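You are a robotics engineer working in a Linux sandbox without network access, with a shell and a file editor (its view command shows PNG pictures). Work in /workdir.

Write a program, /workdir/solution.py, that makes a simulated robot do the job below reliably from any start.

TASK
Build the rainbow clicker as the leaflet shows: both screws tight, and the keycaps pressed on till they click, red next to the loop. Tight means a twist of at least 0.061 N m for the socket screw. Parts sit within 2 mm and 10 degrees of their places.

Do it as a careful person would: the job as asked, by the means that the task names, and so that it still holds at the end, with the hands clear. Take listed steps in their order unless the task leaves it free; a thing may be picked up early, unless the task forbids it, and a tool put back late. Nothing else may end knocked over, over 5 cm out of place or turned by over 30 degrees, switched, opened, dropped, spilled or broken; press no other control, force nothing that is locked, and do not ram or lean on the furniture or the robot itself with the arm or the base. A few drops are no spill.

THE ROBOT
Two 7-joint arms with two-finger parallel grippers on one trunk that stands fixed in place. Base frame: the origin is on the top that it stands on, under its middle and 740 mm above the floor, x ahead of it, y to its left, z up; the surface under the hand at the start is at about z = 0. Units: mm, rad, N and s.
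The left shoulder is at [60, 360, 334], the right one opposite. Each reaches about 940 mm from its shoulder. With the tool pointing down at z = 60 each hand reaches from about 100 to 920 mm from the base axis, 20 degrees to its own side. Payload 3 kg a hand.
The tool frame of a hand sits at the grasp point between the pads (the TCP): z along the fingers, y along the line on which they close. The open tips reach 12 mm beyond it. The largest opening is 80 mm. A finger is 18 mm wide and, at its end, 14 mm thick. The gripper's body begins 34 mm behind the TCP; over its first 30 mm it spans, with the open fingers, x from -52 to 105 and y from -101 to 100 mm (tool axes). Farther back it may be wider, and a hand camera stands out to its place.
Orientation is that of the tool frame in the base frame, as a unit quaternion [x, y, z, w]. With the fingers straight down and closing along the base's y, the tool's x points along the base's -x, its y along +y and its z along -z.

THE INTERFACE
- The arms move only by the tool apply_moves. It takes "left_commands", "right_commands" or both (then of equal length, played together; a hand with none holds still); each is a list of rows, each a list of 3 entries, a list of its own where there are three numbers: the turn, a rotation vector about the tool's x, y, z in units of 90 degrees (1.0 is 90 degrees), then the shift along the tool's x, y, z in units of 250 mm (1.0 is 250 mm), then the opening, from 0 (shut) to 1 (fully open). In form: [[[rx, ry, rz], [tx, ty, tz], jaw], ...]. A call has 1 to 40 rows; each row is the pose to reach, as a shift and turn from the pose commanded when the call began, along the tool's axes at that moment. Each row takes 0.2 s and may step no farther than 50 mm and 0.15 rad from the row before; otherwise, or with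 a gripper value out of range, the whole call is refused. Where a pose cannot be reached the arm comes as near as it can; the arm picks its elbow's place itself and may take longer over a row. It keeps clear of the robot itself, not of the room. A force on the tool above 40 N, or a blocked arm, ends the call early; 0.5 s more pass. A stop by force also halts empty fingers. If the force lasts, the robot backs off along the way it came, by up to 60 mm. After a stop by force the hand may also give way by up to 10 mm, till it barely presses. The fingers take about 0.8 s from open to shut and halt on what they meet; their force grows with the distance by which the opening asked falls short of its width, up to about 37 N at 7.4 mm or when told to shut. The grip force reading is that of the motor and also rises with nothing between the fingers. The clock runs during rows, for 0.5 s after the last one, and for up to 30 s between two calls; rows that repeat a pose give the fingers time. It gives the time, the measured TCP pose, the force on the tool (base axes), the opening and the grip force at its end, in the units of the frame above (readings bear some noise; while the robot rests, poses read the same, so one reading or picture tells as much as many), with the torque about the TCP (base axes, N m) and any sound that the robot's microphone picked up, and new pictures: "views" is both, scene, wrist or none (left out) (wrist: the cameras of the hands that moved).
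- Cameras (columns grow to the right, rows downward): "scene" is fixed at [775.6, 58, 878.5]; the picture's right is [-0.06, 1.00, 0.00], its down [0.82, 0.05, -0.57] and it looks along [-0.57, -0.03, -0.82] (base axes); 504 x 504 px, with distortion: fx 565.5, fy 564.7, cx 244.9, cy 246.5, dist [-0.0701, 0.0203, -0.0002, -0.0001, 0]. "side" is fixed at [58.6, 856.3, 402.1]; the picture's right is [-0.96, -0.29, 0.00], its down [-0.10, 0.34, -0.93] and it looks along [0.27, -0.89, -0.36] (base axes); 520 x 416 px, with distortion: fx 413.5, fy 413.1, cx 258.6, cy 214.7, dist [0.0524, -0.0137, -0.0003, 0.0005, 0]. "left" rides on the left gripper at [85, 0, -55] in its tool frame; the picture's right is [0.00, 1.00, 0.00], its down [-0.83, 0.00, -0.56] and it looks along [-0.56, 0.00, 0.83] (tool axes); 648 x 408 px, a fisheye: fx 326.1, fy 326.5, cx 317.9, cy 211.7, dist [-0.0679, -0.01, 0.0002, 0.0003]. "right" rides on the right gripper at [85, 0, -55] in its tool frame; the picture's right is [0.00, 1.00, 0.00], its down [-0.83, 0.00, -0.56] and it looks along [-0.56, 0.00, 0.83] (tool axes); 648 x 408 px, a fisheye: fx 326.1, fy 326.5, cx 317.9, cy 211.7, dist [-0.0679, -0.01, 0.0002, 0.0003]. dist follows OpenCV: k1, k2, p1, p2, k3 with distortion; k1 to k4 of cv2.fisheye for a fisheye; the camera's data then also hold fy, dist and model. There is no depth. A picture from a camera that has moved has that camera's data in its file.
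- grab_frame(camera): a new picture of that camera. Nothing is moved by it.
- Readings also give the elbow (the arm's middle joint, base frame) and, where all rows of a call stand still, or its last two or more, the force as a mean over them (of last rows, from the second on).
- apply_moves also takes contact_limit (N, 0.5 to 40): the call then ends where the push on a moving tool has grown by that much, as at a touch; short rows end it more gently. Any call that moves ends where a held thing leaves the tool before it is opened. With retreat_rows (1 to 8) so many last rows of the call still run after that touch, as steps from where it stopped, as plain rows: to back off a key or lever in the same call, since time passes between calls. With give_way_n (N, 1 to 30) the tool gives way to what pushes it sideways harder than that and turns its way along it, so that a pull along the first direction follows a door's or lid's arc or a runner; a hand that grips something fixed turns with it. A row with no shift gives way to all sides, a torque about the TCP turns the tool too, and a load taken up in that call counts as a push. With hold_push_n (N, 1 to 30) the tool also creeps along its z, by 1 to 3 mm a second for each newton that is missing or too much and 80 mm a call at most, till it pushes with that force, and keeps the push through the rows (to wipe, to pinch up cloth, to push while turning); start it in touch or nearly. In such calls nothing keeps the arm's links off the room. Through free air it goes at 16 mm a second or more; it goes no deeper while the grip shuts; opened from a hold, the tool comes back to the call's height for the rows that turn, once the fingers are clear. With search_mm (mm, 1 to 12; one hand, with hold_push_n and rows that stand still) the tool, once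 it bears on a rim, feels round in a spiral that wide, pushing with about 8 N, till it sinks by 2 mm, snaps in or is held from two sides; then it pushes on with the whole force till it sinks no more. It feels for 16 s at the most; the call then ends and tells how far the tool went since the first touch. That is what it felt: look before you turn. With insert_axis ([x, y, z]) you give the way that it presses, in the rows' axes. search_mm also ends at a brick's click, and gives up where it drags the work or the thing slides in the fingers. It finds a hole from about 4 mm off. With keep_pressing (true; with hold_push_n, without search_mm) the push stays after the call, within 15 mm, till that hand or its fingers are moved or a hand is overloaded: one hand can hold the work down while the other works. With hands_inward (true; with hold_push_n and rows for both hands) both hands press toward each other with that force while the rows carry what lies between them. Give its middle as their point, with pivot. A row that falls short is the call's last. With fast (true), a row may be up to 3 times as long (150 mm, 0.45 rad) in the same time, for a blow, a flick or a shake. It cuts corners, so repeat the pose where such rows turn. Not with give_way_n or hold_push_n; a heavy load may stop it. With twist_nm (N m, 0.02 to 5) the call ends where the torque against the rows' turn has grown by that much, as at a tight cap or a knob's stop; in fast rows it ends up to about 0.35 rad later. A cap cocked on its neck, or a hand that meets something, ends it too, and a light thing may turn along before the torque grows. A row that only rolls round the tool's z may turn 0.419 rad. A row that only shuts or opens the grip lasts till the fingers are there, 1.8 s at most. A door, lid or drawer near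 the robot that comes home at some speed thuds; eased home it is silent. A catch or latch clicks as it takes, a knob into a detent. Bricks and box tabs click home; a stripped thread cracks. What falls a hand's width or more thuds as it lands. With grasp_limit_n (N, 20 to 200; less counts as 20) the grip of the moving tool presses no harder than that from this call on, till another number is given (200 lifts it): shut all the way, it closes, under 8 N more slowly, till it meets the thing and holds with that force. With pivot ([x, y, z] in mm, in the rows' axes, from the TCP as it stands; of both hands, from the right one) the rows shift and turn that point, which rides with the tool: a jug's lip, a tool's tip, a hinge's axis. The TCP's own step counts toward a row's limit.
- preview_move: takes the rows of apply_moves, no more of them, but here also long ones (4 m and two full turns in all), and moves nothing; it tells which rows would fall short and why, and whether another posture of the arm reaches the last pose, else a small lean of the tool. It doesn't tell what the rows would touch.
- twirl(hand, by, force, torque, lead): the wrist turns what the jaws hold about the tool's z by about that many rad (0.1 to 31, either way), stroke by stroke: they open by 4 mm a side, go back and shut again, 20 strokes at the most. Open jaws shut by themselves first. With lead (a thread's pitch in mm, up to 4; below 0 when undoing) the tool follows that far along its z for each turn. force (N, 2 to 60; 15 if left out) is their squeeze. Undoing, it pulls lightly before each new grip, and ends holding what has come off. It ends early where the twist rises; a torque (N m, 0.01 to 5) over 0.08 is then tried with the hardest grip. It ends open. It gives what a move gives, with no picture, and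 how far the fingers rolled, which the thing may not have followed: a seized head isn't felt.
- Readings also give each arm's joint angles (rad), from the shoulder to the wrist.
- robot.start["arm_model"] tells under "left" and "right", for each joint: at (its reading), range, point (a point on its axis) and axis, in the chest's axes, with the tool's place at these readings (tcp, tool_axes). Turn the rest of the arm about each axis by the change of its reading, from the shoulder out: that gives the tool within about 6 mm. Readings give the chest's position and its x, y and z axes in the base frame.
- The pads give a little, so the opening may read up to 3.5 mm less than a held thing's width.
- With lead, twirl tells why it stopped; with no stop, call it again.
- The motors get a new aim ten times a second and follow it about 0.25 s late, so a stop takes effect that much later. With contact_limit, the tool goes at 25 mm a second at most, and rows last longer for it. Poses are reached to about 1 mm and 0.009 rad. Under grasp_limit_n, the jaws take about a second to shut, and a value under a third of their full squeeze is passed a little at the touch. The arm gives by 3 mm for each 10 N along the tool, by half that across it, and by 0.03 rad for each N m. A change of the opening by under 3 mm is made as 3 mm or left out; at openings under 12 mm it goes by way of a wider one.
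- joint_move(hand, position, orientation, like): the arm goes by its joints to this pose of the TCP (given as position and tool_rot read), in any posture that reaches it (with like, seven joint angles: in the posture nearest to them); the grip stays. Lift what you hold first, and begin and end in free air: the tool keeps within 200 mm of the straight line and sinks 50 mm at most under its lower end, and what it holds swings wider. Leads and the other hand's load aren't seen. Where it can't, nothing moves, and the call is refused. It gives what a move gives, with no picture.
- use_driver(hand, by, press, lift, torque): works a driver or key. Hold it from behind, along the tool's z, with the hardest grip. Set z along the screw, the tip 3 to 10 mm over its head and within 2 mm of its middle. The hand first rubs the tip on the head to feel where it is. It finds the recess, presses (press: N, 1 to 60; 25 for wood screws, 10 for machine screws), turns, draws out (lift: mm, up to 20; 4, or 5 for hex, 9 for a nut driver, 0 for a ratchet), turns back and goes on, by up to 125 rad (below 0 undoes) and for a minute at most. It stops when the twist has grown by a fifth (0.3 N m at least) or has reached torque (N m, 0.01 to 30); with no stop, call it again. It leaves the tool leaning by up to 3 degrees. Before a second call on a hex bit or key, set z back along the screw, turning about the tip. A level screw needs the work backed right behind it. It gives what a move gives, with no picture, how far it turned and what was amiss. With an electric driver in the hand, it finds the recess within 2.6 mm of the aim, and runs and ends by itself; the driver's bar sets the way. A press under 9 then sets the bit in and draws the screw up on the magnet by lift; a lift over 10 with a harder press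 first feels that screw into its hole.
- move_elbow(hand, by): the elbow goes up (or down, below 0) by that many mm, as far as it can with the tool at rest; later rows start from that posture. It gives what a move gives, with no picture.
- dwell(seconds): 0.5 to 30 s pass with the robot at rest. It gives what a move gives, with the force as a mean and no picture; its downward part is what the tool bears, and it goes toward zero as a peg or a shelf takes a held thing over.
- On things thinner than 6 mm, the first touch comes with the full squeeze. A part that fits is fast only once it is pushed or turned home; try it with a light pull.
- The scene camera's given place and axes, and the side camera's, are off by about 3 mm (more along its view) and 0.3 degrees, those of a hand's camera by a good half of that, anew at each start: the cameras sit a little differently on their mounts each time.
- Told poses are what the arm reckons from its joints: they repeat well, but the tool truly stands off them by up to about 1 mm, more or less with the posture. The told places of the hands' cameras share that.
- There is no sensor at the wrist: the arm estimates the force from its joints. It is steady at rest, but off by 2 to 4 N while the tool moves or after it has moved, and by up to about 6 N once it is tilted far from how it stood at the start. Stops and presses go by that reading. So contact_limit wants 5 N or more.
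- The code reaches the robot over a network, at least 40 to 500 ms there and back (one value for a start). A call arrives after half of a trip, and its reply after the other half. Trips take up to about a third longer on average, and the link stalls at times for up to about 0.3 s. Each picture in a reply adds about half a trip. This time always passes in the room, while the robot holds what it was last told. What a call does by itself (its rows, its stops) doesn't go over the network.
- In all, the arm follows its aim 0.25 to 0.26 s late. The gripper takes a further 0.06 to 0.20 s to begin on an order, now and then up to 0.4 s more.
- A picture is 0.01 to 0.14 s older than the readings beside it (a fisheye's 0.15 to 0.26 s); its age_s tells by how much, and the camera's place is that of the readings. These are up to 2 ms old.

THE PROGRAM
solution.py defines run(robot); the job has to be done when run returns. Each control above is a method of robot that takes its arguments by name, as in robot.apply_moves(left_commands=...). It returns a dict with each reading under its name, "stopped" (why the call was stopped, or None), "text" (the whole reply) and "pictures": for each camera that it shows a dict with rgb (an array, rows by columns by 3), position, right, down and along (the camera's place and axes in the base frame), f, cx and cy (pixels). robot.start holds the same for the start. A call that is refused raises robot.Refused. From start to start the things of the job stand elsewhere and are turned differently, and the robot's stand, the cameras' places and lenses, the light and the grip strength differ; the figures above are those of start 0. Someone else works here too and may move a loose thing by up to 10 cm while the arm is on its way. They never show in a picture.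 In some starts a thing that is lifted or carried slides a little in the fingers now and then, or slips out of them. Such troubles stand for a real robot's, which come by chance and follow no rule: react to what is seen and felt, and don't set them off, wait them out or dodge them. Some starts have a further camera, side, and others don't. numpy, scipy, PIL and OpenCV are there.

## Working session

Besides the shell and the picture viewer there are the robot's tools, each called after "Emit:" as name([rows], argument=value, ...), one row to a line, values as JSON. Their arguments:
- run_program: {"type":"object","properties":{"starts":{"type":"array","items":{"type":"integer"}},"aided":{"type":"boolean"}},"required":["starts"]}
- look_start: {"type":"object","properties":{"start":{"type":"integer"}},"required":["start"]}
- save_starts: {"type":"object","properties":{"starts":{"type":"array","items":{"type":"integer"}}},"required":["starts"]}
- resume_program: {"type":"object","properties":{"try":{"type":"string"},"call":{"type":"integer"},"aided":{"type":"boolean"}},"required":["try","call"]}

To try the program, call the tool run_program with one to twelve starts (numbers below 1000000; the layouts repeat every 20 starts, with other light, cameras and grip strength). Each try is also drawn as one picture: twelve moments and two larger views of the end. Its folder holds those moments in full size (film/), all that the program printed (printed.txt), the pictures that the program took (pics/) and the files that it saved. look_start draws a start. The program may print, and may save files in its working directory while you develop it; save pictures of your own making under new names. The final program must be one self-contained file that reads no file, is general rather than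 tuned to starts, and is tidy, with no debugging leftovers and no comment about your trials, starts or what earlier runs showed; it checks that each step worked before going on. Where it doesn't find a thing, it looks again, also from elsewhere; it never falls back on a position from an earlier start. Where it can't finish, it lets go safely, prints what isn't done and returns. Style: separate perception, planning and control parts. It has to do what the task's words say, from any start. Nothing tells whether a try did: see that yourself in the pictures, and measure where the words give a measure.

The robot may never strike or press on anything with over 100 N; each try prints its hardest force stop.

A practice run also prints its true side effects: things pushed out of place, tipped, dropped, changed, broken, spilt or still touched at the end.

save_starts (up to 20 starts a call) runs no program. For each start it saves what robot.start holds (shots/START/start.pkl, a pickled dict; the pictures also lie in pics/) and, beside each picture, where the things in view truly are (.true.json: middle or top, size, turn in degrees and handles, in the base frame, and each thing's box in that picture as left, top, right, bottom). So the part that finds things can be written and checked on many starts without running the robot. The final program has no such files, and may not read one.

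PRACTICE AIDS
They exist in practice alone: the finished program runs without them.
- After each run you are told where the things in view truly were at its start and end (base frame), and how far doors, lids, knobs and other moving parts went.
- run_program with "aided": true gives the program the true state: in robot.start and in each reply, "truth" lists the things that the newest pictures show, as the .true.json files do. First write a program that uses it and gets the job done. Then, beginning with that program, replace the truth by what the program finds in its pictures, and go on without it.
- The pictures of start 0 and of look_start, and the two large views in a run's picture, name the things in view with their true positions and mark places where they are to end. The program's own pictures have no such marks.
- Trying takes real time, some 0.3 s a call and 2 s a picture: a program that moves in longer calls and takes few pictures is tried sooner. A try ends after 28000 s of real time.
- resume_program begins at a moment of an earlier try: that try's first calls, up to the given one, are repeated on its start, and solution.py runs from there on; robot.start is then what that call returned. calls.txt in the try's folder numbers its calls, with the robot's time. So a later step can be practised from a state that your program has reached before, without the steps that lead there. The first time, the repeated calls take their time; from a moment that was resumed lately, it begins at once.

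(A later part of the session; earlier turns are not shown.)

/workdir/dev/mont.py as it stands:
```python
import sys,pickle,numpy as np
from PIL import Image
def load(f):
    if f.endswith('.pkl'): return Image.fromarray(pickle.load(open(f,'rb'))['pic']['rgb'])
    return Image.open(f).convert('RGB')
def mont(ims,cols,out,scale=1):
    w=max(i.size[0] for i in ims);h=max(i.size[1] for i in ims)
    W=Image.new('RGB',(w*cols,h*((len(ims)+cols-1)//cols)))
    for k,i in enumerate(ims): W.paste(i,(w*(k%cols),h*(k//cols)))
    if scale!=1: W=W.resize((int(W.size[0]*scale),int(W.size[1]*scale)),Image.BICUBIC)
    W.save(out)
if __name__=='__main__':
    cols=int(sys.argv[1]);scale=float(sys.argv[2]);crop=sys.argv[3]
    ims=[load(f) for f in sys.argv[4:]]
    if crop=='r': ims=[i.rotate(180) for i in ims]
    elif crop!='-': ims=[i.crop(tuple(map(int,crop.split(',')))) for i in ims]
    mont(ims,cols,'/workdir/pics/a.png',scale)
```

```bash
cd /workdir && cat src/4_planning.py
```

```text
# ======================================================================================
# Planning: the model of the room
# ======================================================================================

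BASE = Pose()
SWITCH_FRAMES = lattice([-155, -200, -245], [10, 65], [0])
SCREW_STANDS = lattice([-155, -205], [130], [0])
LITTER, LOW_AIR, OPEN_AIR, SHOULDER_ROOM = 14.0, 130.0, 300.0, 146.0
SIDE = {"left": 1, "right": -1}
OTHER = {"left": "right", "right": "left"}


class Boxes:
    """Several boxes, laid out for quick distance checks."""

    def __init__(self, boxes):
        self.p, self.R = np.array([b.pose.p for b in boxes]), np.array([b.pose.R for b in boxes])
        self.half, self.margin = np.array([b.half for b in boxes]), np.array([b.margin for b in boxes])

    def distances(self, points):
        local = np.einsum("nmi,mij->nmj", points[:, None] - self.p, self.R)
        return norm(np.maximum(np.abs(local) - self.half, 0), axis=2) - self.margin

    def gap(self, body, frame, most=20.0):
        """The least room between these boxes and those of a body in a frame; below 0 if they overlap."""
        centres = frame(body.p)
        near = self.distances(centres) - (norm(body.half, axis=1) + body.margin)[:, None] < most
        theirs, mine = np.nonzero(near)
        if not len(mine):
            return most
        pairs = [(centres[theirs], frame.R @ body.R[theirs], body.half[theirs]),
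                 (self.p[mine], self.R[mine], self.half[mine])]
        nearest = [centres[theirs]]
        for p, R, half in pairs[::-1] * 2:
            local = np.clip(np.einsum("ni,nij->nj", nearest[-1] - p, R), -half, half)
            nearest.append(p + np.einsum("nij,nj->ni", R, local))
        first, second = (R.transpose(0, 2, 1) for _, R, _ in pairs)
        axes = unit(np.hstack([first, second, (nearest[-1] - nearest[-2])[:, None],
                               cross(first[:, :, None], second[:, None]).reshape(-1, 9, 3)]) + 1e-7)
        apart = np.abs(np.einsum("nki,ni->nk", axes, pairs[0][0] - pairs[1][0]))
        for _, R, half in pairs:
            apart -= (np.abs(axes @ R) * half[:, None]).sum(2)
        return min(most, (apart.max(1) - body.margin[theirs] - self.margin[mine]).min())


class World:
    """What is known to stand where."""

    def __init__(self, kit, leaflet, cloths):
        self.kit, self.first_kit, self.case, self.parts = kit, kit, kit.shifted(UP * CASE_HEIGHT), []
        self.table = kit.p[2] - MAT_THICKNESS
        self.base_plates = [Box(BASE, (-104, 262 * side, -20), (155, 458 * side, 0)) for side in (-1, 1)]
        stand = (0, -LEAFLET_WIDTH / 2, 0), (150, LEAFLET_WIDTH / 2, LEAFLET_HEIGHT)
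        self.cloths, self.sheet, self.scenery = cloths, Box(leaflet, *stand, -4), cloths + [Box(leaflet, *stand, 6)]
        self.robot = [Box(BASE, (-22, -22, -20), (22, 22, 25), 32), Box(BASE, (-120, -25, 40), (68, 25, 107), 6),
                      Box(Pose(UP * 107, leaning(np.pi, 17 * DEG)), (0, 0, 0), (0, 0, 700), 26)]
        for side in (-1, 1):
            self.robot += [Box(BASE, (60, 360 * side, 0), (60, 360 * side, 340), 68),
                           Box(BASE, (-95, 265 * side, 0), (60, 455 * side, 40))]
        self.move_kit(kit)

    def move_kit(self, kit):
        """Puts the mat, with all that is on it, somewhere else."""
        for part in self.parts:
            if self.floors[1].distance(part.pose.p) < 16:
                part.pose = kit @ self.kit.inverse @ part.pose
        self.kit, self.holder = kit, kit @ Pose(HOLDER_PLACE)
        self.floors = [Box(BASE, (-2000, -2000, -500), (2000, 2000, self.table)), Box(kit, *MAT)]
        self.fixtures = ([Box(kit, at - (11, 11, 0), at + (11, 11, 2.5), 0.5) for at in SWITCH_FRAMES]
                         + [Box(kit, at - (5, 5, 0), at + (5, 5, 9), 1.4) for at in SCREW_STANDS]
                         + [Box(kit, (x - 4, 65, 0), (x + 4, 115, 9), 0.5) for x in (-52, 52)]
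                         + [Box(kit, (x - 8, -10, 0), (x + 8, 10, CASE_HEIGHT)) for x in (-112, 112)]
                         + [Box(kit, (-255, -58, -1), (-165, -38, 0)), Box(kit, (-64, -25, 0), (64, 25, 9), 0.5),
                            Box(self.holder, (-11, -11, 0), (11, 11, HOLDER_HEIGHT), 1)])

    def move_case(self, case):
        """Takes note of a new measurement of the case; if that is well off, the mat has slid."""
        if apart(case, self.kit) > 3:
            self.move_kit(case.shifted(-UP * CASE_HEIGHT))
        self.case = case
        for part in self.parts:
            if part.seat:
                part.pose = case @ part.seat

    def make_room(self, place):
        """Draws the boxes round the cloths, which are generous, back from a place where a part is seen to lie."""
        for box in self.cloths:
            local = box.pose.inverse(place)[:2]
            overlaps = box.half[:2] + 15 - np.abs(local)
            axis = overlaps.argmin()
            cut = np.clip(overlaps[axis], 0, box.half[axis]) / 2 * np.eye(3)[axis]
            box.pose, box.half = box.pose @ Pose(-np.sign(local[axis]) * cut), box.half - cut

    @property
    def drift(self):
        """How far the mat's middle or the screwdriver's holder is from where it first was."""
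        points = [np.mean(MAT, 0), HOLDER_PLACE]
        return norm(self.kit(points) - self.first_kit(points), axis=1).max()

    @property
    def surface(self):
        """How far the top of the clicker's body, as built so far, lies above that of the case."""
        return PLATE_SEAT * len(self.seated(TOP_PLATE))

    @property
    def body(self):
        return Box(self.case, (-104, -19, -CASE_HEIGHT), (104, 19, self.surface))

    def loose(self, kind):
        return [part for part in self.parts if part.kind is kind and part.seat is None and part.held is None]

    def seated(self, kind, x=None):
        return [part for part in self.parts if part.kind is kind and part.seat and x in (None, part.seat.p[0])]

    def neighbours(self, part):
        """The other small loose parts that lie close to a part."""
        return [other for kind in STOCK for other in self.loose(kind)
                if other is not part and norm(other.place - part.place) < 55]

    def beyond_mat(self, points, way):
        """Whether some places lie beyond the mat's far edge by no more than that way."""
        (left, _, bottom), (right, far, _) = MAT
        return Box(self.kit, (left - 10, far, bottom), (right + 10, far + way, 30)).distance(points) < 1

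    def floor(self, points):
        """The height of the table, the mat, the clicker or the loose top plate at some places."""
        height = np.full(np.shape(points)[:-1], self.table)
        plates = [TOP_PLATE.boxes(plate.pose)[0] for plate in self.loose(TOP_PLATE) if plate.measured]
        for box in [*self.floors[1:], self.body, *plates]:
            over = (np.abs(box.pose.inverse(points))[..., :2] < box.half[:2]).all(-1)
            height = np.where(over, np.maximum(height, box.pose.p[2] + box.half[2]), height)
        return height

    def blinds(self, kind, paint, tight=False):
        """Boxes round the known things that could pass for a part by this paint; if tight, none round the cloths."""
        boxes = self.robot + ([self.sheet] if tight else self.scenery)
        if paint not in PAINTS:
            boxes += self.fixtures + ([] if self.surface else [self.body])
        alike = next((group for group in LOOKALIKES if paint in group), [paint])
        for part in self.parts:
            if part.held or (part.kind is TOP_PLATE and (tight or part.seat)):
                continue
            if part.seat or (part.kind is not kind and (part.kind.width > kind.width or kind is DRIVER)):
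                solids = zip(part.kind.boxes(part.pose, 1 if part.measured else 3), part.kind.shape.solids)
                boxes += [box for box, (own, _) in solids if own in alike or paint not in PAINTS]
        return boxes

    def swallows(self, kind, pose):
        corners = pose(kind.middle + 0.85 * (kind.corners - kind.middle))
        return (corners[:, 2] < self.floor(corners) - 0.5).any()

    def bears(self, kind, pose, floor):
        """Whether a part can lie in this pose on a floor of that height."""
        return abs(self.floor(pose(kind.middle)) - floor) < 0.1 and not self.swallows(kind, pose)

    def props(self, kind, pose):
        """Whether a part in this pose touches two things that could hold it up."""
        others = [part for part in self.parts if part.kind is kind and norm(part.place - pose(kind.middle)) < 8]
        body = Boxes(kind.boxes(BASE))
        near = [box for box in self.floors + self.obstacles(others) if box.distance(pose(kind.corners)).min() < 20]
        return sum(Boxes([box]).gap(body, pose) < 1.5 for box in near) >= 2 and not self.swallows(kind, pose)

    def uneven(self, place):
        """Whether there is a step or a fixture near a place that a part could lean on."""
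        heights = self.floor(place + ring(16, 0))
        return np.ptp(heights) > 1.5 or any(box.distance(place) < 16 for box in self.fixtures + self.scenery)

    def obstacles(self, but=()):
        """Boxes round all that stands on the table. A screwdriver not seen elsewhere is taken to be at home."""
        boxes = self.scenery + self.robot + self.fixtures + [self.body]
        if not any(part.kind is DRIVER and (part.held or part.measured) for part in [*self.parts, *but]):
            boxes += DRIVER.boxes(self.holder, 4)
        for part in self.parts:
            if part.held is None and part not in but:
                boxes += part.kind.boxes(part.pose, 0.3 if part.seat else 1 if part.measured else 4)
        return boxes

    def hidden(self, eye, points, boxes=None):
        return np.any([box.hides(eye, points) for box in boxes or self.scenery + self.robot], 0)


# ======================================================================================
# Planning: arms and routes
# ======================================================================================

# The middles of the camera and of the palm's ends and centre.
HAND_POINTS = np.array([(77, 0, -76), (0, -58, -76), (0, 0, -76), (0, 58, -76)])
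# Short and long moves of the shoulder and the elbow in all directions.
JOINT_STEPS = np.vstack([size * unit(lattice(*[(-1, 0, 1)] * 4, [0], [0], [0])) for size in (0.12, 0.3, 0.6, 1.0)])


class Chain:
    """The joints of one arm."""

    def __init__(self, model, chest):
        self.zero = np.array(model["at"])
        self.low, self.high = np.array(model["range"]).T
        self.points, self.axes = chest(model["point"]), unit(model["axis"] @ chest.R.T)
        self.tool = chest @ Pose(model["tcp"], turn(turn_vector(np.transpose(model["tool_axes"]))))

    def forward(self, joints):
        """The tool's pose, and a point and the direction of each joint's axis."""
        R, p, points, axes = np.eye(3), np.zeros(3), [], []
        for point, axis, angle in zip(self.points, self.axes, joints - self.zero):
            points.append(R @ point + p)
            axes.append(R @ axis)
            R = R @ turn(axis * angle)
            p = points[-1] - R @ point
        return Pose(p, R) @ self.tool, np.array(points), np.array(axes)

    def spare(self, joints):
        """How far the joint that is nearest to a limit stands from it."""
        return np.minimum(joints - self.low, self.high - joints).min()

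    def height(self, joints):
        """How high the hand is, or the room that the wrist needs below it."""
        tool, points, _ = self.forward(joints)
        return min(tool.p[2], points[4, 2] - 160)

    def fold_gap(self, joints):
        """How far the wrist and the hand are from where the robot stops them short of their own shoulder."""
        tool, points, axes = self.forward(joints)
        wrist = [tool(-240 * UP), points[4] + 57 * axes[5], points[4] - 95 * axes[5]]
        offsets = np.vstack([*wrist, tool(HAND_POINTS)]) - points[1]
        return norm(offsets - np.outer(np.clip(offsets @ axes[1], -83, 83), axes[1]), axis=1).min() - 120

    def strain(self, joints):
        """How awkward a posture is: a twisted or straight wrist, a stretched or folded arm, a joint near its limit."""
        return (25 * ramp(abs(joints[4]), 0.6, 1.6) + 12 * ramp(abs(joints[5]), 0.4, 0.1) + 4 * abs(joints[2])
                + 30 * ramp(joints[3], 2.1, 0.8) + 40 * ramp(self.fold_gap(joints), 30, 0)
                + np.interp(self.spare(joints), (0.03, 0.12, 0.3), (45, 6, 0)))

    def swivel(self, joints):
        """How far the elbow stands out of the upright plane through the shoulder and the wrist."""
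        _, points, _ = self.forward(joints)
        return abs((points[3] - points[0]) @ unit(cross(UP, points[4] - points[0])))

    def solve(self, target, joints, steps=8, easing=0):
        """Joints near the given ones that reach the target, or None.

        In the first `easing` steps the elbow also moves to keep joints off their limits.
        """
        for step in range(steps):
            tool, points, axes = self.forward(joints)
            error = np.r_[(target.p - tool.p) / 300, cv2.Rodrigues(target.R @ tool.R.T)[0][:, 0]]
            if step >= easing and norm(error) < 2e-3:
                return joints
            jacobian = np.vstack([cross(axes, tool.p - points).T / 300, axes.T])
            inverse = jacobian.T @ np.linalg.inv(jacobian @ jacobian.T + 1e-3 * np.eye(6))
            change = inverse @ error
            if step < easing:
                wish = ramp(joints - self.low, 0.5, 0) - ramp(self.high - joints, 0.5, 0)
                wish[2] -= 0.3 * joints[2]
                change += 0.4 * (wish - inverse @ (jacobian @ wish))
            joints = np.clip(joints + change / max(1, norm(change) / 0.6), self.low - 0.04, self.high + 0.04)
        return None

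    def follow(self, poses, joints):
        """The joints along a run of close poses, or None if one of them comes to a limit."""
        track, least = [], min(0.03, self.spare(joints) - 0.02)
        for pose in poses:
            reached = self.solve(pose, joints)
            if reached is None or self.spare(reached) < least or np.abs(reached - joints).max() > 0.6:
                return None
            track.append(joints := reached)
        return track

    def postures(self, target):
        """Ways to reach a pose: with the wrist behind the hand and, near the shoulder, beyond it."""
        out = target([0, 0, -207]) - self.points[0]
        if norm(out) > 805:
            return
        aim = np.arctan2(out[1], out[0]) * np.sign(self.axes[0, 2])
        wrists = [(0.0, 0.6)] + ([(2.5, -0.3), (-2.5, -0.3), (1.4, 0.3), (-1.4, 0.3)] if norm(out[:2]) < 320 else [])
        for roll, bend in wrists:
            seed = np.array([aim, 0.2, 0.0, 2.5, roll, bend, -0.8])
            tool, _, axes = self.forward(seed)
            spin = turn_vector(target.R @ tool.R.T @ turn(swing(target.R[:, 2], tool.R[:, 2])))
            seed[6] += spin @ target.R[:, 2] * (axes[6] @ tool.R[:, 2])
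            joints = self.solve(target, seed, steps=24, easing=16)
            if joints is not None and self.spare(joints) > 0.04:
                yield joints

    def balls(self, joints):
        """Centres and radii of balls that cover the arm from the hand to the shoulder."""
        tool, points, _ = self.forward(joints)
        centres = np.vstack([tool([[0, 0, -135], [0, 0, -205]]), np.linspace(points[4], points[3], 6),
                             np.linspace(points[2], points[1], 4)])
        return centres, np.r_[55, 60, 65, [75] * 9]


@lru_cache(maxsize=None)
def hand_body(opening, kind=None, held=None):
    """The boxes of a hand, and of the part that it holds, in the tool's frame."""
    camera = Pose(CAMERA_PLACE, turn([0, -34 * DEG, 0]))
    return Boxes(finger_boxes(BASE, opening) + (kind.boxes(held) if kind else []) + [
        palm_box(BASE), Box(BASE, (-32, -101, -110), (32, 101, -60), 1),
        Box(BASE, (-52, -25, -79), (-27, 25, -45), 0.5), Box(BASE, (20, -12, -100), (88, 12, -68), 1),
        Box(camera, (-8, -14, -25), (19.5, 14, -3), 1)])


@lru_cache(maxsize=None)
def hand_outline(opening):
    """The outermost points of the fingers, the camera, the palm and the block behind it."""
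    return np.vstack([box.points() for box in finger_boxes(BASE, opening)] + [
        lattice([109], [-12, 0, 12], [-69]), lattice([96], [-12, 0, 12], [-50]),
        lattice([-11, 11], [-100, 100], [-38, -104]), lattice([-22, 22], np.linspace(-93, 93, 9), [-48, -104]),
        lattice([-52], [-18, 18], [-45, -100, -151])])


def from_base(points):
    """The level way from the axis of the nearer arm's base to some points."""
    return (points - np.where(points[..., 1:2] > 0, [65.7, 353.6, 0], [65.7, -353.6, 0])) * [1, 1, 0]


def base_gap(tool, opening=24):
    """How far a hand is from where the robot stops it short of an arm's base."""
    points = tool(hand_outline(round(opening)))
    radii = np.interp(points[:, 2], (22, 33, 146, 160, 200), (83, 97, 97, 88, 78))
    return (norm(from_base(points), axis=1) - radii).min()


def between(start, end, long_way=False, reach=45.0, twist=0.14):
    """Close poses from one tool pose up to another. The long way turns round the other way."""
    leans = [swing(-UP, pose.R[:, 2]) for pose in (start, end)]
    first, last = (turn(-lean) @ pose.R for lean, pose in zip(leans, (start, end)))
    yaw = Pose(R=last @ first.T).yaw
    yaw -= long_way * np.copysign(2 * np.pi, yaw)
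    count = int(max(norm(end.p - start.p) / reach, (abs(yaw) + norm(leans[1] - leans[0])) / twist)) + 1
    return [Pose(start.p + (end.p - start.p) * share,
                 turn(leans[0] + (leans[1] - leans[0]) * share) @ turn(UP * yaw * share) @ first)
            for share in np.arange(1, count + 1) / count]


def raised(pose, height):
    return pose.shifted(UP * max(0.0, height - pose.p[2]))


def inward(pose, way):
    """A pose moved toward the middle of the table, by that much at most."""
    shift = ([400, 0, 0] - pose.p) * [1, 1, 0]
    return pose.shifted(shift * min(1, way / (norm(shift) + 1e-9)))


def parking(hand):
    return Pose([380, 540 * SIDE[hand], 430], tool_axes(0))


@dataclass(eq=False)
class Option:
    """One way to do something: a hand goes to the first of the poses, then on through the others."""
    cost: float
    hand: str
    poses: list
    opening: float = None


@dataclass(eq=False)
class Route:
    """Legs of close poses, then postures that the arm goes to by its joints."""
    legs: list
    postures: tuple = ()


class Planner:
    """Finds ways for one arm through the world while the other is parked."""

    def __init__(self, chains, world):
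        self.chains, self.world = chains, world
        self.parked, self.usual = {}, {hand: next(chain.postures(parking(hand))) for hand, chain in chains.items()}
        for hand, chain in chains.items():
            centres, radii = chain.balls(self.usual[hand])
            self.parked[hand] = [Box(BASE, c, c, r) for c, r in zip(centres, [*radii[:-1], SHOULDER_ROOM])]
            self.parked[hand] += [Box(BASE, centres[-1], centres[-1] - UP * 180, 84),
                                  Box(parking(hand), (-52, -101, -110), (113, 101, 12), 10)]

    def room(self, hand, but=(), litter=0.0):
        """What is in a hand's way, with the floors raised by the height of `litter` that nobody has seen."""
        floors = [box.moved(Pose(UP * litter)) for box in self.world.floors]
        return Boxes(floors + self.world.obstacles(but) + self.parked[OTHER[hand]])

    def track(self, hand, poses, joints, room, leeway=0.0):
        """The joints along a run of close poses, if the arm's links get through it freely."""
        track = min(map(base_gap, poses)) > min(0, base_gap(poses[0])) - 1 and self.chains[hand].follow(poses, joints)
        if track and all(self.link_gap(hand, step, room) >= leeway for step in track):
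            return track
        return None

    def link_gap(self, hand, joints, room):
        centres, radii = self.chains[hand].balls(joints)
        return min(self.chains[hand].fold_gap(joints), *(room.distances(centres[:7]).min(1) - radii[:7]))

    @staticmethod
    def clears(poses, ends, body, room):
        """Whether a hand keeps its distance along some poses. Near the ends, as much as it has there will do."""
        ends = [(end.p, room.gap(body, end) - 0.5) for end in ends]
        return all(room.gap(body, pose, 10) >= min(10, *(gap + 0.1 * norm(pose.p - end) for end, gap in ends))
                   for pose in poses)

    @staticmethod
    def onward(poses):
        return [poses[0]] + [p for a, b in zip(poses, poses[1:]) for p in between(a, b, twist=0.3)]

    def postures(self, hand, poses):
        """The postures from which an arm can go through the poses."""
        if min(map(base_gap, poses)) < 1.5:
            return
        room = self.room(hand)
        for joints in self.chains[hand].postures(poses[0]):
            if self.track(hand, self.onward(poses), joints, room) is not None:
                yield joints

    def detours(self, hand, start, goal):
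        """Corners of ways from the start to the goal, lowest first."""
        yield []
        lowest = max(start.p[2], goal.p[2])
        heights = [lowest + 1] + [h for h in (100, 160, 240, 340, 430) if h > lowest + 20]
        for height in heights:
            yield [raised(start, height), raised(goal, height)]
        for height in [h for h in heights if h > 150]:
            ends = [raised(inward(pose, 100), height) for pose in (start, goal)]
            yield ends
            for axes in (goal.R, start.R, tool_axes(0)):
                yield [ends[0], Pose([400, 100 * SIDE[hand], height], axes), ends[1]]

    def trace(self, hand, stops, joints, body, room, long_way=False, posture=None):
        """The legs between some stops and the joints at the last, if the arm gets there freely and near a posture."""
        spans = [(a, b, long_way and index == max(0, len(stops) - 3))
                 for index, (a, b) in enumerate(zip(stops, stops[1:]))]
        path = stops[:1] + [pose for span in spans for pose in between(*span, twist=0.3)]
        track = self.track(hand, path, joints, room, min(0, self.link_gap(hand, joints, room)) - 3)
        if not track or (posture is not None and np.abs(track[-1] - posture)[3:].max() > 1.1):
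            return None
        poses = (pose for span in spans for pose in between(*span, reach=15))
        if not self.clears(poses, (stops[0], stops[-1]), body, room):
            return None
        return [between(*span) for span in spans], track[-1]

    def passable(self, hand, postures, body, room):
        """Whether an arm gets freely from each of some postures to the next by its joints."""
        steps = np.vstack([np.linspace(a, b, int(np.abs(b - a)[:6].max() / 0.06) + 8)
                           for a, b in zip(postures, postures[1:])])
        leeway = min(0, self.link_gap(hand, steps[0], room)) - 3
        poses = (self.chains[hand].forward(step)[0] for step in steps)
        return (self.clears(poses, [next(poses)], body, room)
                and all(self.link_gap(hand, step, room) > leeway for step in steps[::-2]))

    def routes(self, option, posture, start, joints, body):
        """Free routes to an option's first pose, from which the arm can go on through the others."""
        hand, goal = option.hand, option.poses[0]
        room = self.room(hand, litter=LITTER)
        for corners, long_way in itertools.product(self.detours(hand, start, goal), (False, True)):
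            way = self.trace(hand, [start, *corners, goal], joints, body, room, long_way, posture)
            if way and self.track(hand, self.onward(option.poses), way[1], self.room(hand), -3):
                yield Route(way[0])

    def unfolding(self, hand, joints, body, room, height):
        """Postures from a given one on that gain height and room, up to one with the hand at a height; or None."""
        chain, postures = self.chains[hand], [joints]

        def gain(posture):
            return (min(chain.height(posture), height) + 2 * min(chain.fold_gap(posture), 60)
                    - 20 * norm(posture - postures[-1]))

        least = min(0.01, chain.spare(joints))
        while chain.height(last := postures[-1]) < height - 30:
            steps = sorted((step for step in last + JOINT_STEPS if chain.spare(step) >= least), key=gain)[:-60:-1]
            postures.append(next((step for step in steps if self.passable(hand, [last, step], body, room)), None))
            if postures[-1] is None or len(postures) > 5:
                return None
        return postures

    def ascents(self, hand, pose, joints, body, room, air):
        """Routes up to a height. Where a straight lift falls short, the arm unfolds for the rest."""
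        tops = [raised(inward(pose, way), air) for way in (0, 160)]
        lifts = [pose.shifted(UP * rise) for rise in (100, 60, 25)] + [pose @ Pose(-UP * 80), pose]
        for corner in tops + lifts:
            way = self.trace(hand, [pose, corner], joints, body, room)
            for height in (air, 1.4 * air) if way else ():
                postures = self.unfolding(hand, way[1], body, room, height)
                if postures:
                    yield Route(way[0], postures)

    def changes(self, option, posture, start, joints, body):
        """Routes that rise into the air and come down in the posture for the option's first pose; with a load, low.

        Near the shoulder the wrist has no room to turn over, so these also lead by way of the parking place.
        """
        hand = option.hand
        room, loaded = self.room(hand, litter=LITTER), any(part.held for part in self.world.parts)
        for air in [LOW_AIR] * loaded + [OPEN_AIR]:
            detours = [[]] + [[self.usual[hand]]] * (air == OPEN_AIR)
            falls = list(itertools.islice(self.ascents(hand, option.poses[0], posture, body, room, air), 4))
            for rise in self.ascents(hand, start, joints, body, room, air) if falls else ():
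                for detour, fall in itertools.product(detours, falls):
                    if self.passable(hand, [rise.postures[-1], *detour, fall.postures[-1]], body, room):
                        yield Route(rise.legs, rise.postures[1:] + detour + fall.postures[::-1])
                        break
```

View /workdir/runs/063_start319/film.png

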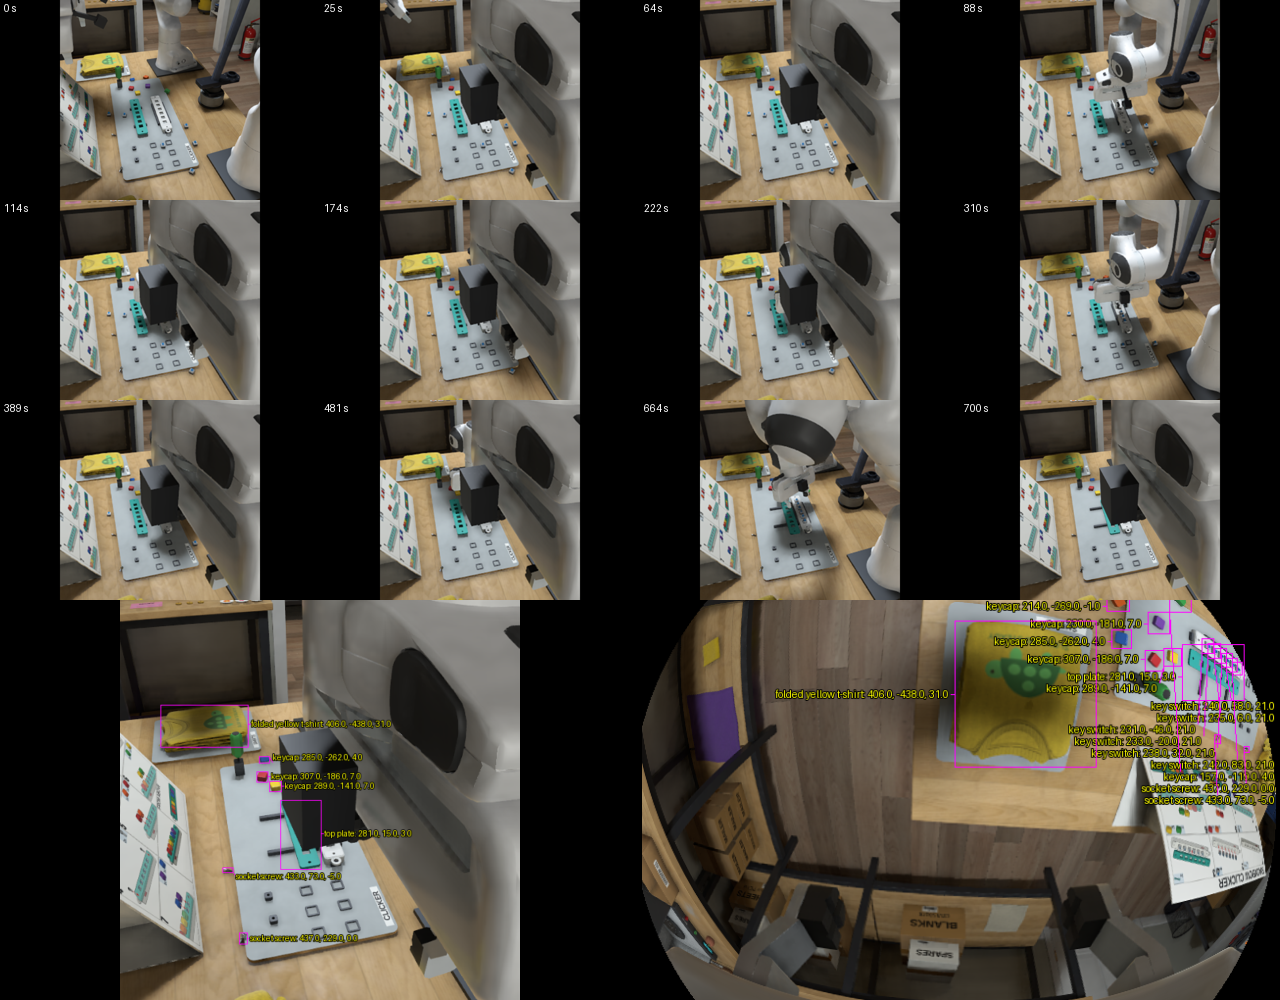

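```bash
cd /workdir && ls runs/063_start319/pics/*.png | sort -t/ -k4 -n | tail -22 | tr '\n' ' '; python dev/mont.py 3 0.75 - $(ls runs/063_start319/pics/*.png | sort -t/ -k4 -n | tail -16 | head -9); cat src/2_scene.py | sed -n 1,60p
```

```text
runs/063_start319/pics/315_right.png runs/063_start319/pics/320_right.png runs/063_start319/pics/323_right.png runs/063_start319/pics/326_right.png runs/063_start319/pics/338_right.png runs/063_start319/pics/340_right.png runs/063_start319/pics/346_right.png runs/063_start319/pics/349_right.png runs/063_start319/pics/352_right.png runs/063_start319/pics/357_right.png runs/063_start319/pics/365_left.png runs/063_start319/pics/370_left.png runs/063_start319/pics/378_left.png runs/063_start319/pics/382_left.png runs/063_start319/pics/391_left.png runs/063_start319/pics/395_left.png runs/063_start319/pics/405_left.png runs/063_start319/pics/409_left.png runs/063_start319/pics/418_left.png runs/063_start319/pics/422_left.png runs/063_start319/pics/431_left.png runs/063_start319/pics/435_left.png # ======================================================================================
# Perception: the kit and what stands round it
# ======================================================================================

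MAT_THICKNESS = 8.0
MAT = (-270, -60, -20), (270, 180, 0)
CASE_HEIGHT = 16.0
PLATE_REST = np.array([0.0, 90.0, 15.0])
PLATE_SEAT = 7.5
POCKETS = 26.0 * (np.arange(6) - 2.5)
SCREW_HOLES = (-94.0, 94.0)
HOLDER_PLACE = np.array([235.0, 135.0, 0.0])
HOLDER_HEIGHT = 34.0


def plate_shape(top=0.0, solids=()):
    slab = "teal", oblong(208, 38, top - 6, 5), oblong(208, 38, top - 0.6, 5), oblong(207, 37, top, 4.5)
    marks = [square(14.6, top, x=x) for x in POCKETS] + [ring(2.55, top, x=x) for x in SCREW_HOLES]
    return Shape([slab, *solids], marks, pitch=2)


def case_shape(solids=()):
    marks = [square(14.3, 0, x=x) for x in POCKETS] + [ring(2.3, 1.5, x=x) for x in SCREW_HOLES]
    pads = [oblong(16, 34, 1.5, 3, x) for x in SCREW_HOLES]
    return Shape(solids, marks + pads + [oblong(208, 38, 0, 5)], pitch=2)


PLATE = plate_shape()
LOOP = Shape(marks=[ring(9.3, -0.5), ring(4.3, -0.5)])
HOLDER = Shape([("black", square(22, 0, 3), square(22, HOLDER_HEIGHT, 3))], [ring(2.3, HOLDER_HEIGHT)], pitch=1)


def consensus(views, paint, points):
    """How surely the views that see each point show the paint there, and how many see it."""
    count = sum(view.sees(points) for view in views)
    return sum(view.read(view.paint(paint), points) for view in views) / np.maximum(count, 1), count


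def spot_plate(views, height):
    """The rough pose of the top plate, or None."""
    xs, ys = np.arange(0, 650, 2.0), np.arange(-550, 550, 2.0)
    sure, _ = consensus(views, "teal", lattice(xs, ys, [height]))
    mask = np.uint8(sure.reshape(len(xs), len(ys)).T > 0.45)
    mask = cv2.morphologyEx(mask, cv2.MORPH_CLOSE, np.ones((3, 3)))
    found = []
    for contour in cv2.findContours(mask, cv2.RETR_EXTERNAL, cv2.CHAIN_APPROX_SIMPLE)[0]:
        centre, (length, width), angle = cv2.minAreaRect(np.float32(contour * 2 + [xs[0], ys[0]]))
        if length < width:
            length, width, angle = width, length, angle + 90
        error = np.hypot(length - 208, 2 * (width - 38))
        found.append((error, Pose([*centre, height], leaning(angle * DEG % np.pi - np.pi))))
    error, pose = min(found, key=lambda entry: entry[0], default=(np.inf, None))
    return pose if error < 40 else None


def calibrate(views, shapes, poses, height_slack):
    """Fits level things, whose heights may be off by so much, and the cameras' mounts to all views together.

    Gives the things' poses and, for each hand, the twist from its camera's told pose to the true one.
    """
```

View /workdir/pics/a.png

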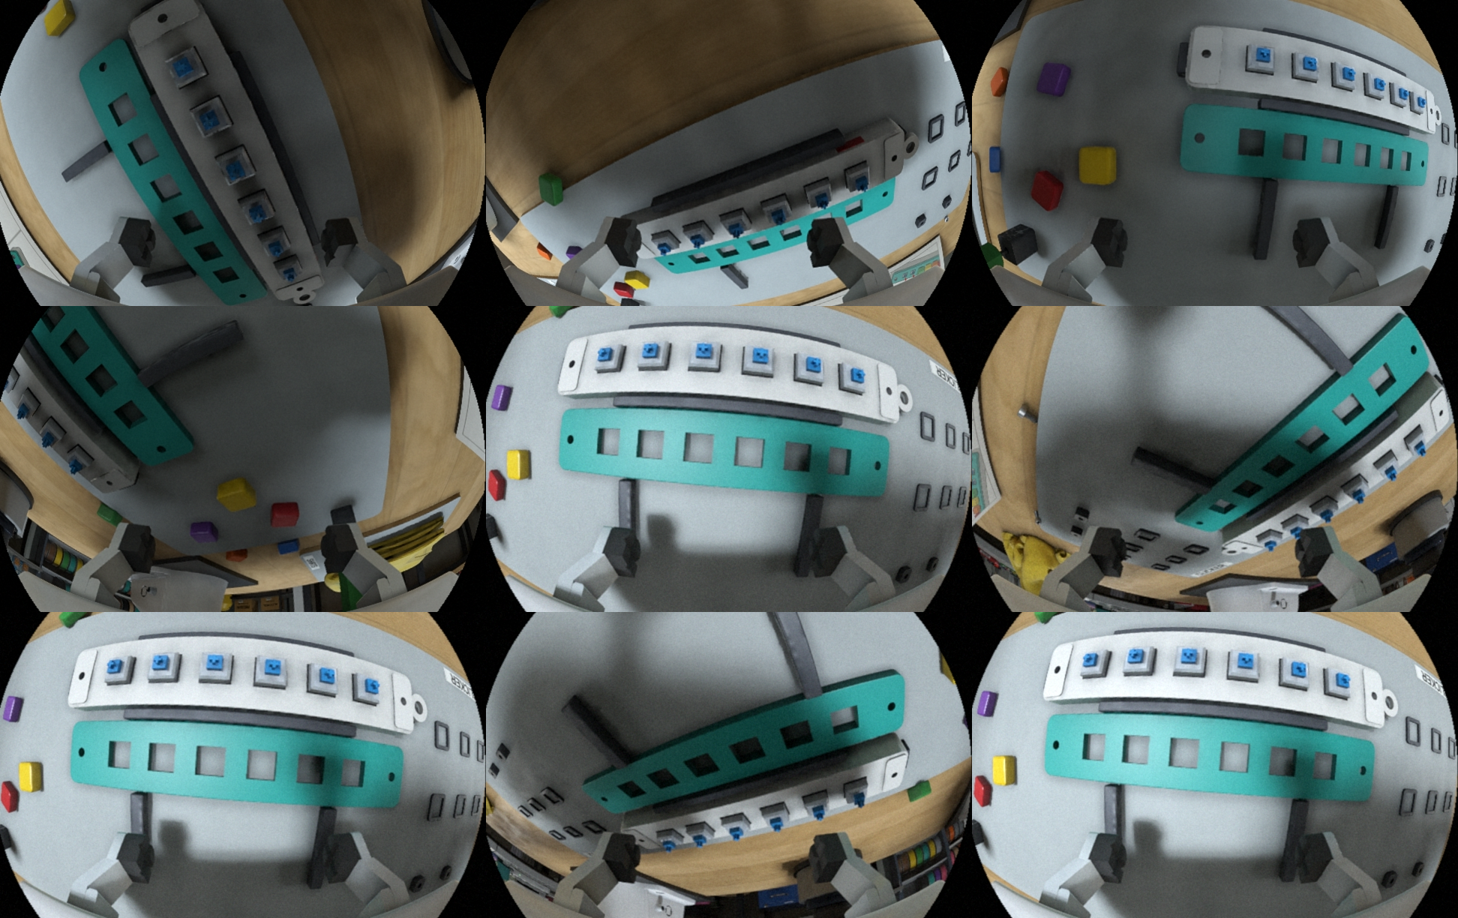

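```bash
cd /workdir && ls runs/063_start318/pics/*.png | sort -t/ -k4 -n | tail -60 | sed 's/.*pics.//' | tr '\n' ' '; python dev/mont.py 4 0.6 - $(ls runs/063_start318/pics/*.png | sort -t/ -k4 -n | tail -16)
```

```text
798_left.png 806_right.png 826_right.png 829_right.png 833_right.png 836_right.png 851_right.png 861_right.png 864_right.png 867_right.png 870_right.png 873_right.png 877_right.png 880_right.png 883_right.png 886_right.png 890_right.png 894_right.png 897_right.png 900_right.png 904_right.png 907_right.png 910_right.png 913_right.png 917_right.png 920_right.png 923_right.png 926_right.png 930_right.png 933_right.png 936_right.png 939_right.png 944_right.png 947_right.png 950_right.png 953_right.png 957_right.png 960_right.png 963_right.png 966_right.png 970_right.png 973_right.png 976_right.png 979_right.png 983_right.png 986_right.png 989_right.png 992_right.png 996_right.png 1000_right.png 1003_right.png 1006_right.png 1010_right.png 1013_right.png 1016_right.png 1019_right.png 1023_right.png 1026_right.png 1029_right.png 1032_right.png 
```

View /workdir/pics/a.png

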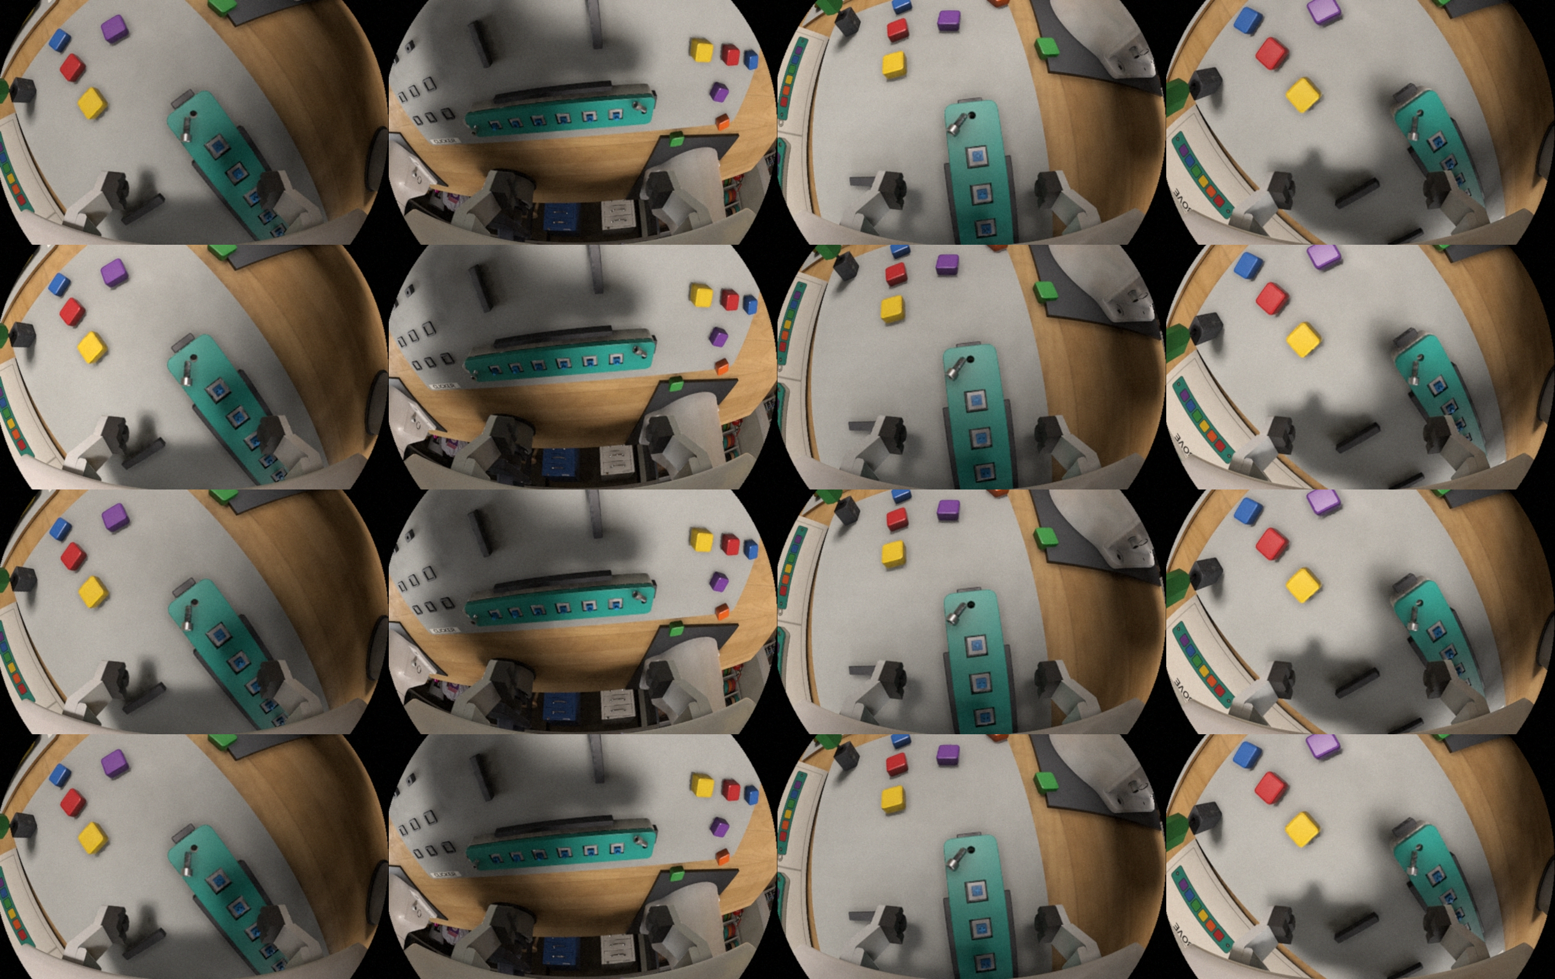

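```bash
cd /workdir && ls runs/063_start333/pics/*.png | sort -t/ -k4 -n | sed 's/.*pics.//;s/.png//;s/_left/L/;s/_right/R/' | tr '\n' ' '; cat runs/063_start333/printed.txt | cut -c1-200; tail -1 runs/063_start333/calls.txt
```

```text
000L 000R 000_scene 000_side 005L 007L 010L 012L 016R 018R 021R 023R 027R 041R 055R 058R 070R 086L 091L 097L 100L 104L 143L 148L 151L 155L 187L 192L 196L 200L 203L 206L 209L 216R 219R 222R 225R 238L 242L 247L 251L 254L 258L 261L 267R 270R 273R 277R 280R 285R 289R 293R 297R 309R 316R 320R 326L 329L 341L 352L 358R 361R 364R 380R 383R 397L 404L 413L 416L 421L 424L 436L 456L 461L 464L 467L 476L 488L 492L 495L 506L 536R 540R 549R 552R 557L 560L 563L 566L 569L 574L 578L 582L 586L 589L 592L 595L 600R 603R 607R 610R 615L 618L 621L 624L 627L 630L 633L 636L 640L 643L 646L 650L 655L 658L 661L 664L 669R 672R 675R 678R 682R 685R 690L 693L 696L 699L 702L 705L 712R 715R 721L 724L 727L 730L 733L 736L 741R 744R 747R 750R 754R 757R 760R 763R 769L 772L 775L 778L 783R 786R 792L 796L 800L 803L 806L 809L 812L 815L 818L 821L 824L 827L 830L 834L 837L 840L 843L 846L 851R 854R 857R 860R 865L 868L 871L 874L 877L 880L 884L 887L 890L 893L 896L 899L 902L 905L 908L 911L 916R 919R 922R 925R 930L 933L 937L 940L 943L 946L 949L 952L 955L 959L 963L 966L 969L 972L 975L 978L 984R 987R 990R 993R 998L 1001L 1004L 1007L 1010L 1013L 1016L 1019L 1022L 1025L 1028L 1031L 1036L 1039L 1042L 1045L 1048L 1051L 1054L 1057L 1060L 1063L 1066L 1069L 1072L 1075L 1078L 1081L 1086R 1090R 1093R 1096R 1101L 1104L 1107L 1110L 1113L 1116L 1119L 1122L 1125L 1128L 1132L 1135L 1139L 1142L 1145L 1148L 1152L 1155L 1160R 1163R 1166R 1169R 1174L 1177L 1180L 1183L 1186L 1190L 1193L 1197L 1200L 1205L 1208L 1212L 1215L 1218L 1221L 1224L 1230R 1233R 1236R 1239R 1244L 1247L 1250L 1254L 1257L 1261L 1264L 1268L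 1275R 1278R 1281R 1284R Gave up: cannot find the switch. Not done: switch 6, the top plate, screw 1, screw 2, tightening screw 1, tightening screw 2, putting the screwdriver back, the red keycap, the orange keycap, the yello
1219 1823.0 s apply_moves
```

View /workdir/runs/063_start333/film.png

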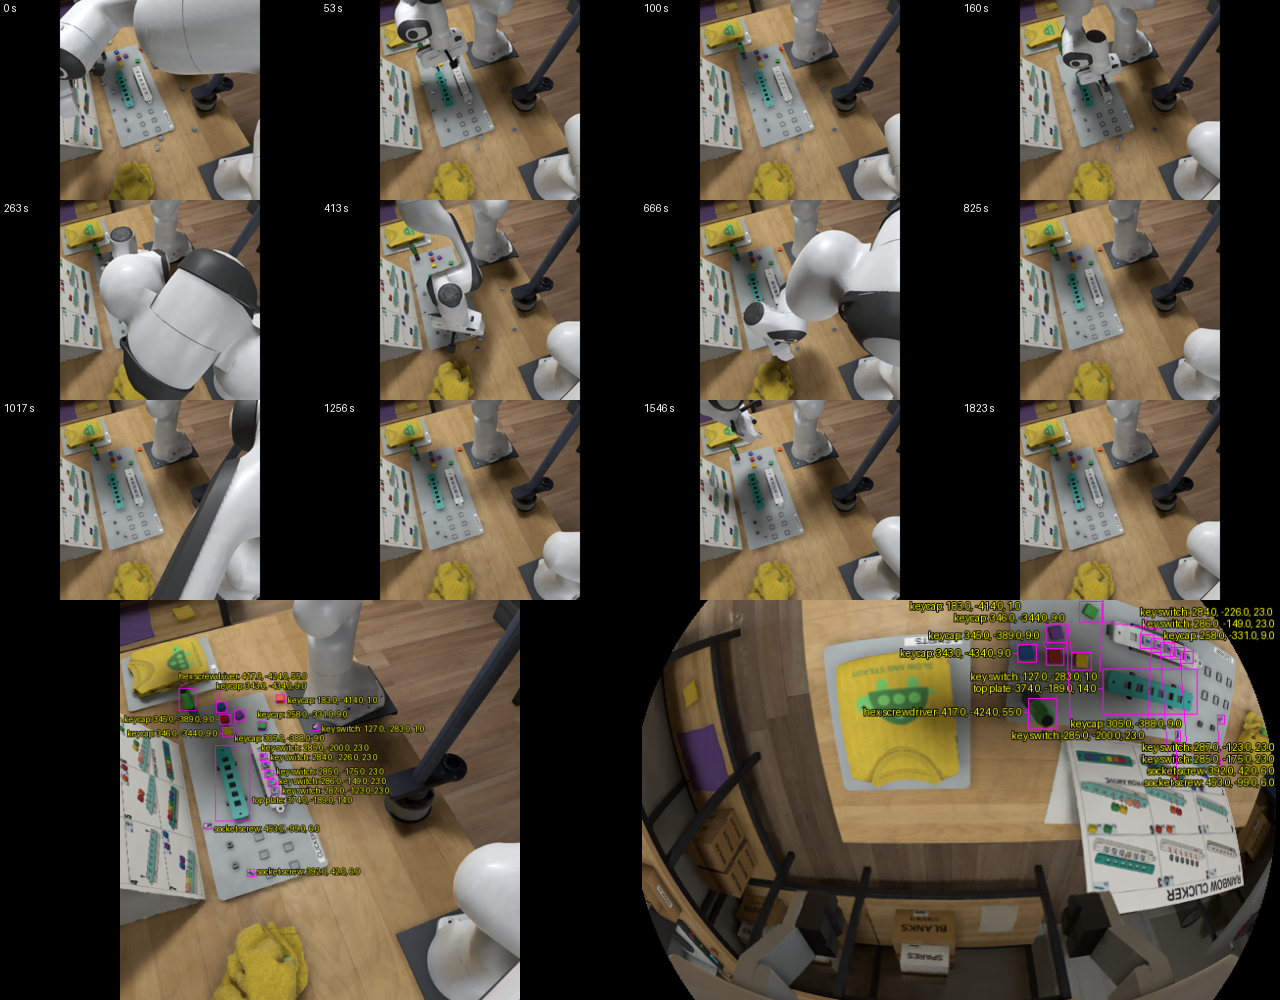

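```bash
cd /workdir && d=runs/063_start333/pics; python dev/mont.py 4 0.6 - $d/{476_left,488_left,492_left,495_left,506_left,536_right,540_right,549_right,552_right,557_left,560_left,563_left,600_right,603_right,607_right,610_right}.png; sed -n '470,530p' runs/063_start333/calls.txt | tr '\n' ';'
```

```text
470 745.1 s apply_moves;471 746.1 s apply_moves;472 747.2 s apply_moves;473 747.9 s preview_move;474 749.0 s apply_moves;475 750.5 s joint_move;476 752.4 s joint_move;477 754.6 s joint_move;478 757.2 s joint_move;479 759.1 s joint_move;480 761.0 s joint_move;481 761.2 s preview_move;482 762.1 s apply_moves;483 762.2 s preview_move;484 765.7 s apply_moves;485 766.6 s apply_moves;486 768.3 s preview_move;487 771.8 s apply_moves;488 775.2 s apply_moves;489 776.1 s apply_moves;490 782.4 s apply_moves;491 784.1 s joint_move;492 786.6 s joint_move;493 789.0 s joint_move;494 791.6 s joint_move;495 791.7 s preview_move;496 793.6 s apply_moves;497 794.7 s apply_moves;498 795.1 s preview_move;499 797.4 s apply_moves;500 798.3 s apply_moves;501 798.9 s preview_move;502 801.5 s apply_moves;503 801.7 s preview_move;504 805.0 s apply_moves;505 806.6 s apply_moves;506 807.2 s preview_move;507 809.5 s apply_moves;508 810.3 s apply_moves;509 811.0 s preview_move;510 812.4 s apply_moves;511 813.3 s apply_moves;512 813.9 s preview_move;513 816.3 s apply_moves;514 817.2 s apply_moves;515 817.8 s preview_move;516 819.9 s apply_moves;517 820.7 s apply_moves;518 821.8 s preview_move;519 825.4 s apply_moves;520 827.5 s apply_moves;521 828.4 s apply_moves;522 829.3 s preview_move;523 832.8 s apply_moves;524 834.8 s apply_moves;525 835.7 s apply_moves;526 837.6 s preview_move;527 840.7 s apply_moves;528 842.6 s apply_moves;529 843.5 s apply_moves;530 846.4 s preview_move;
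```

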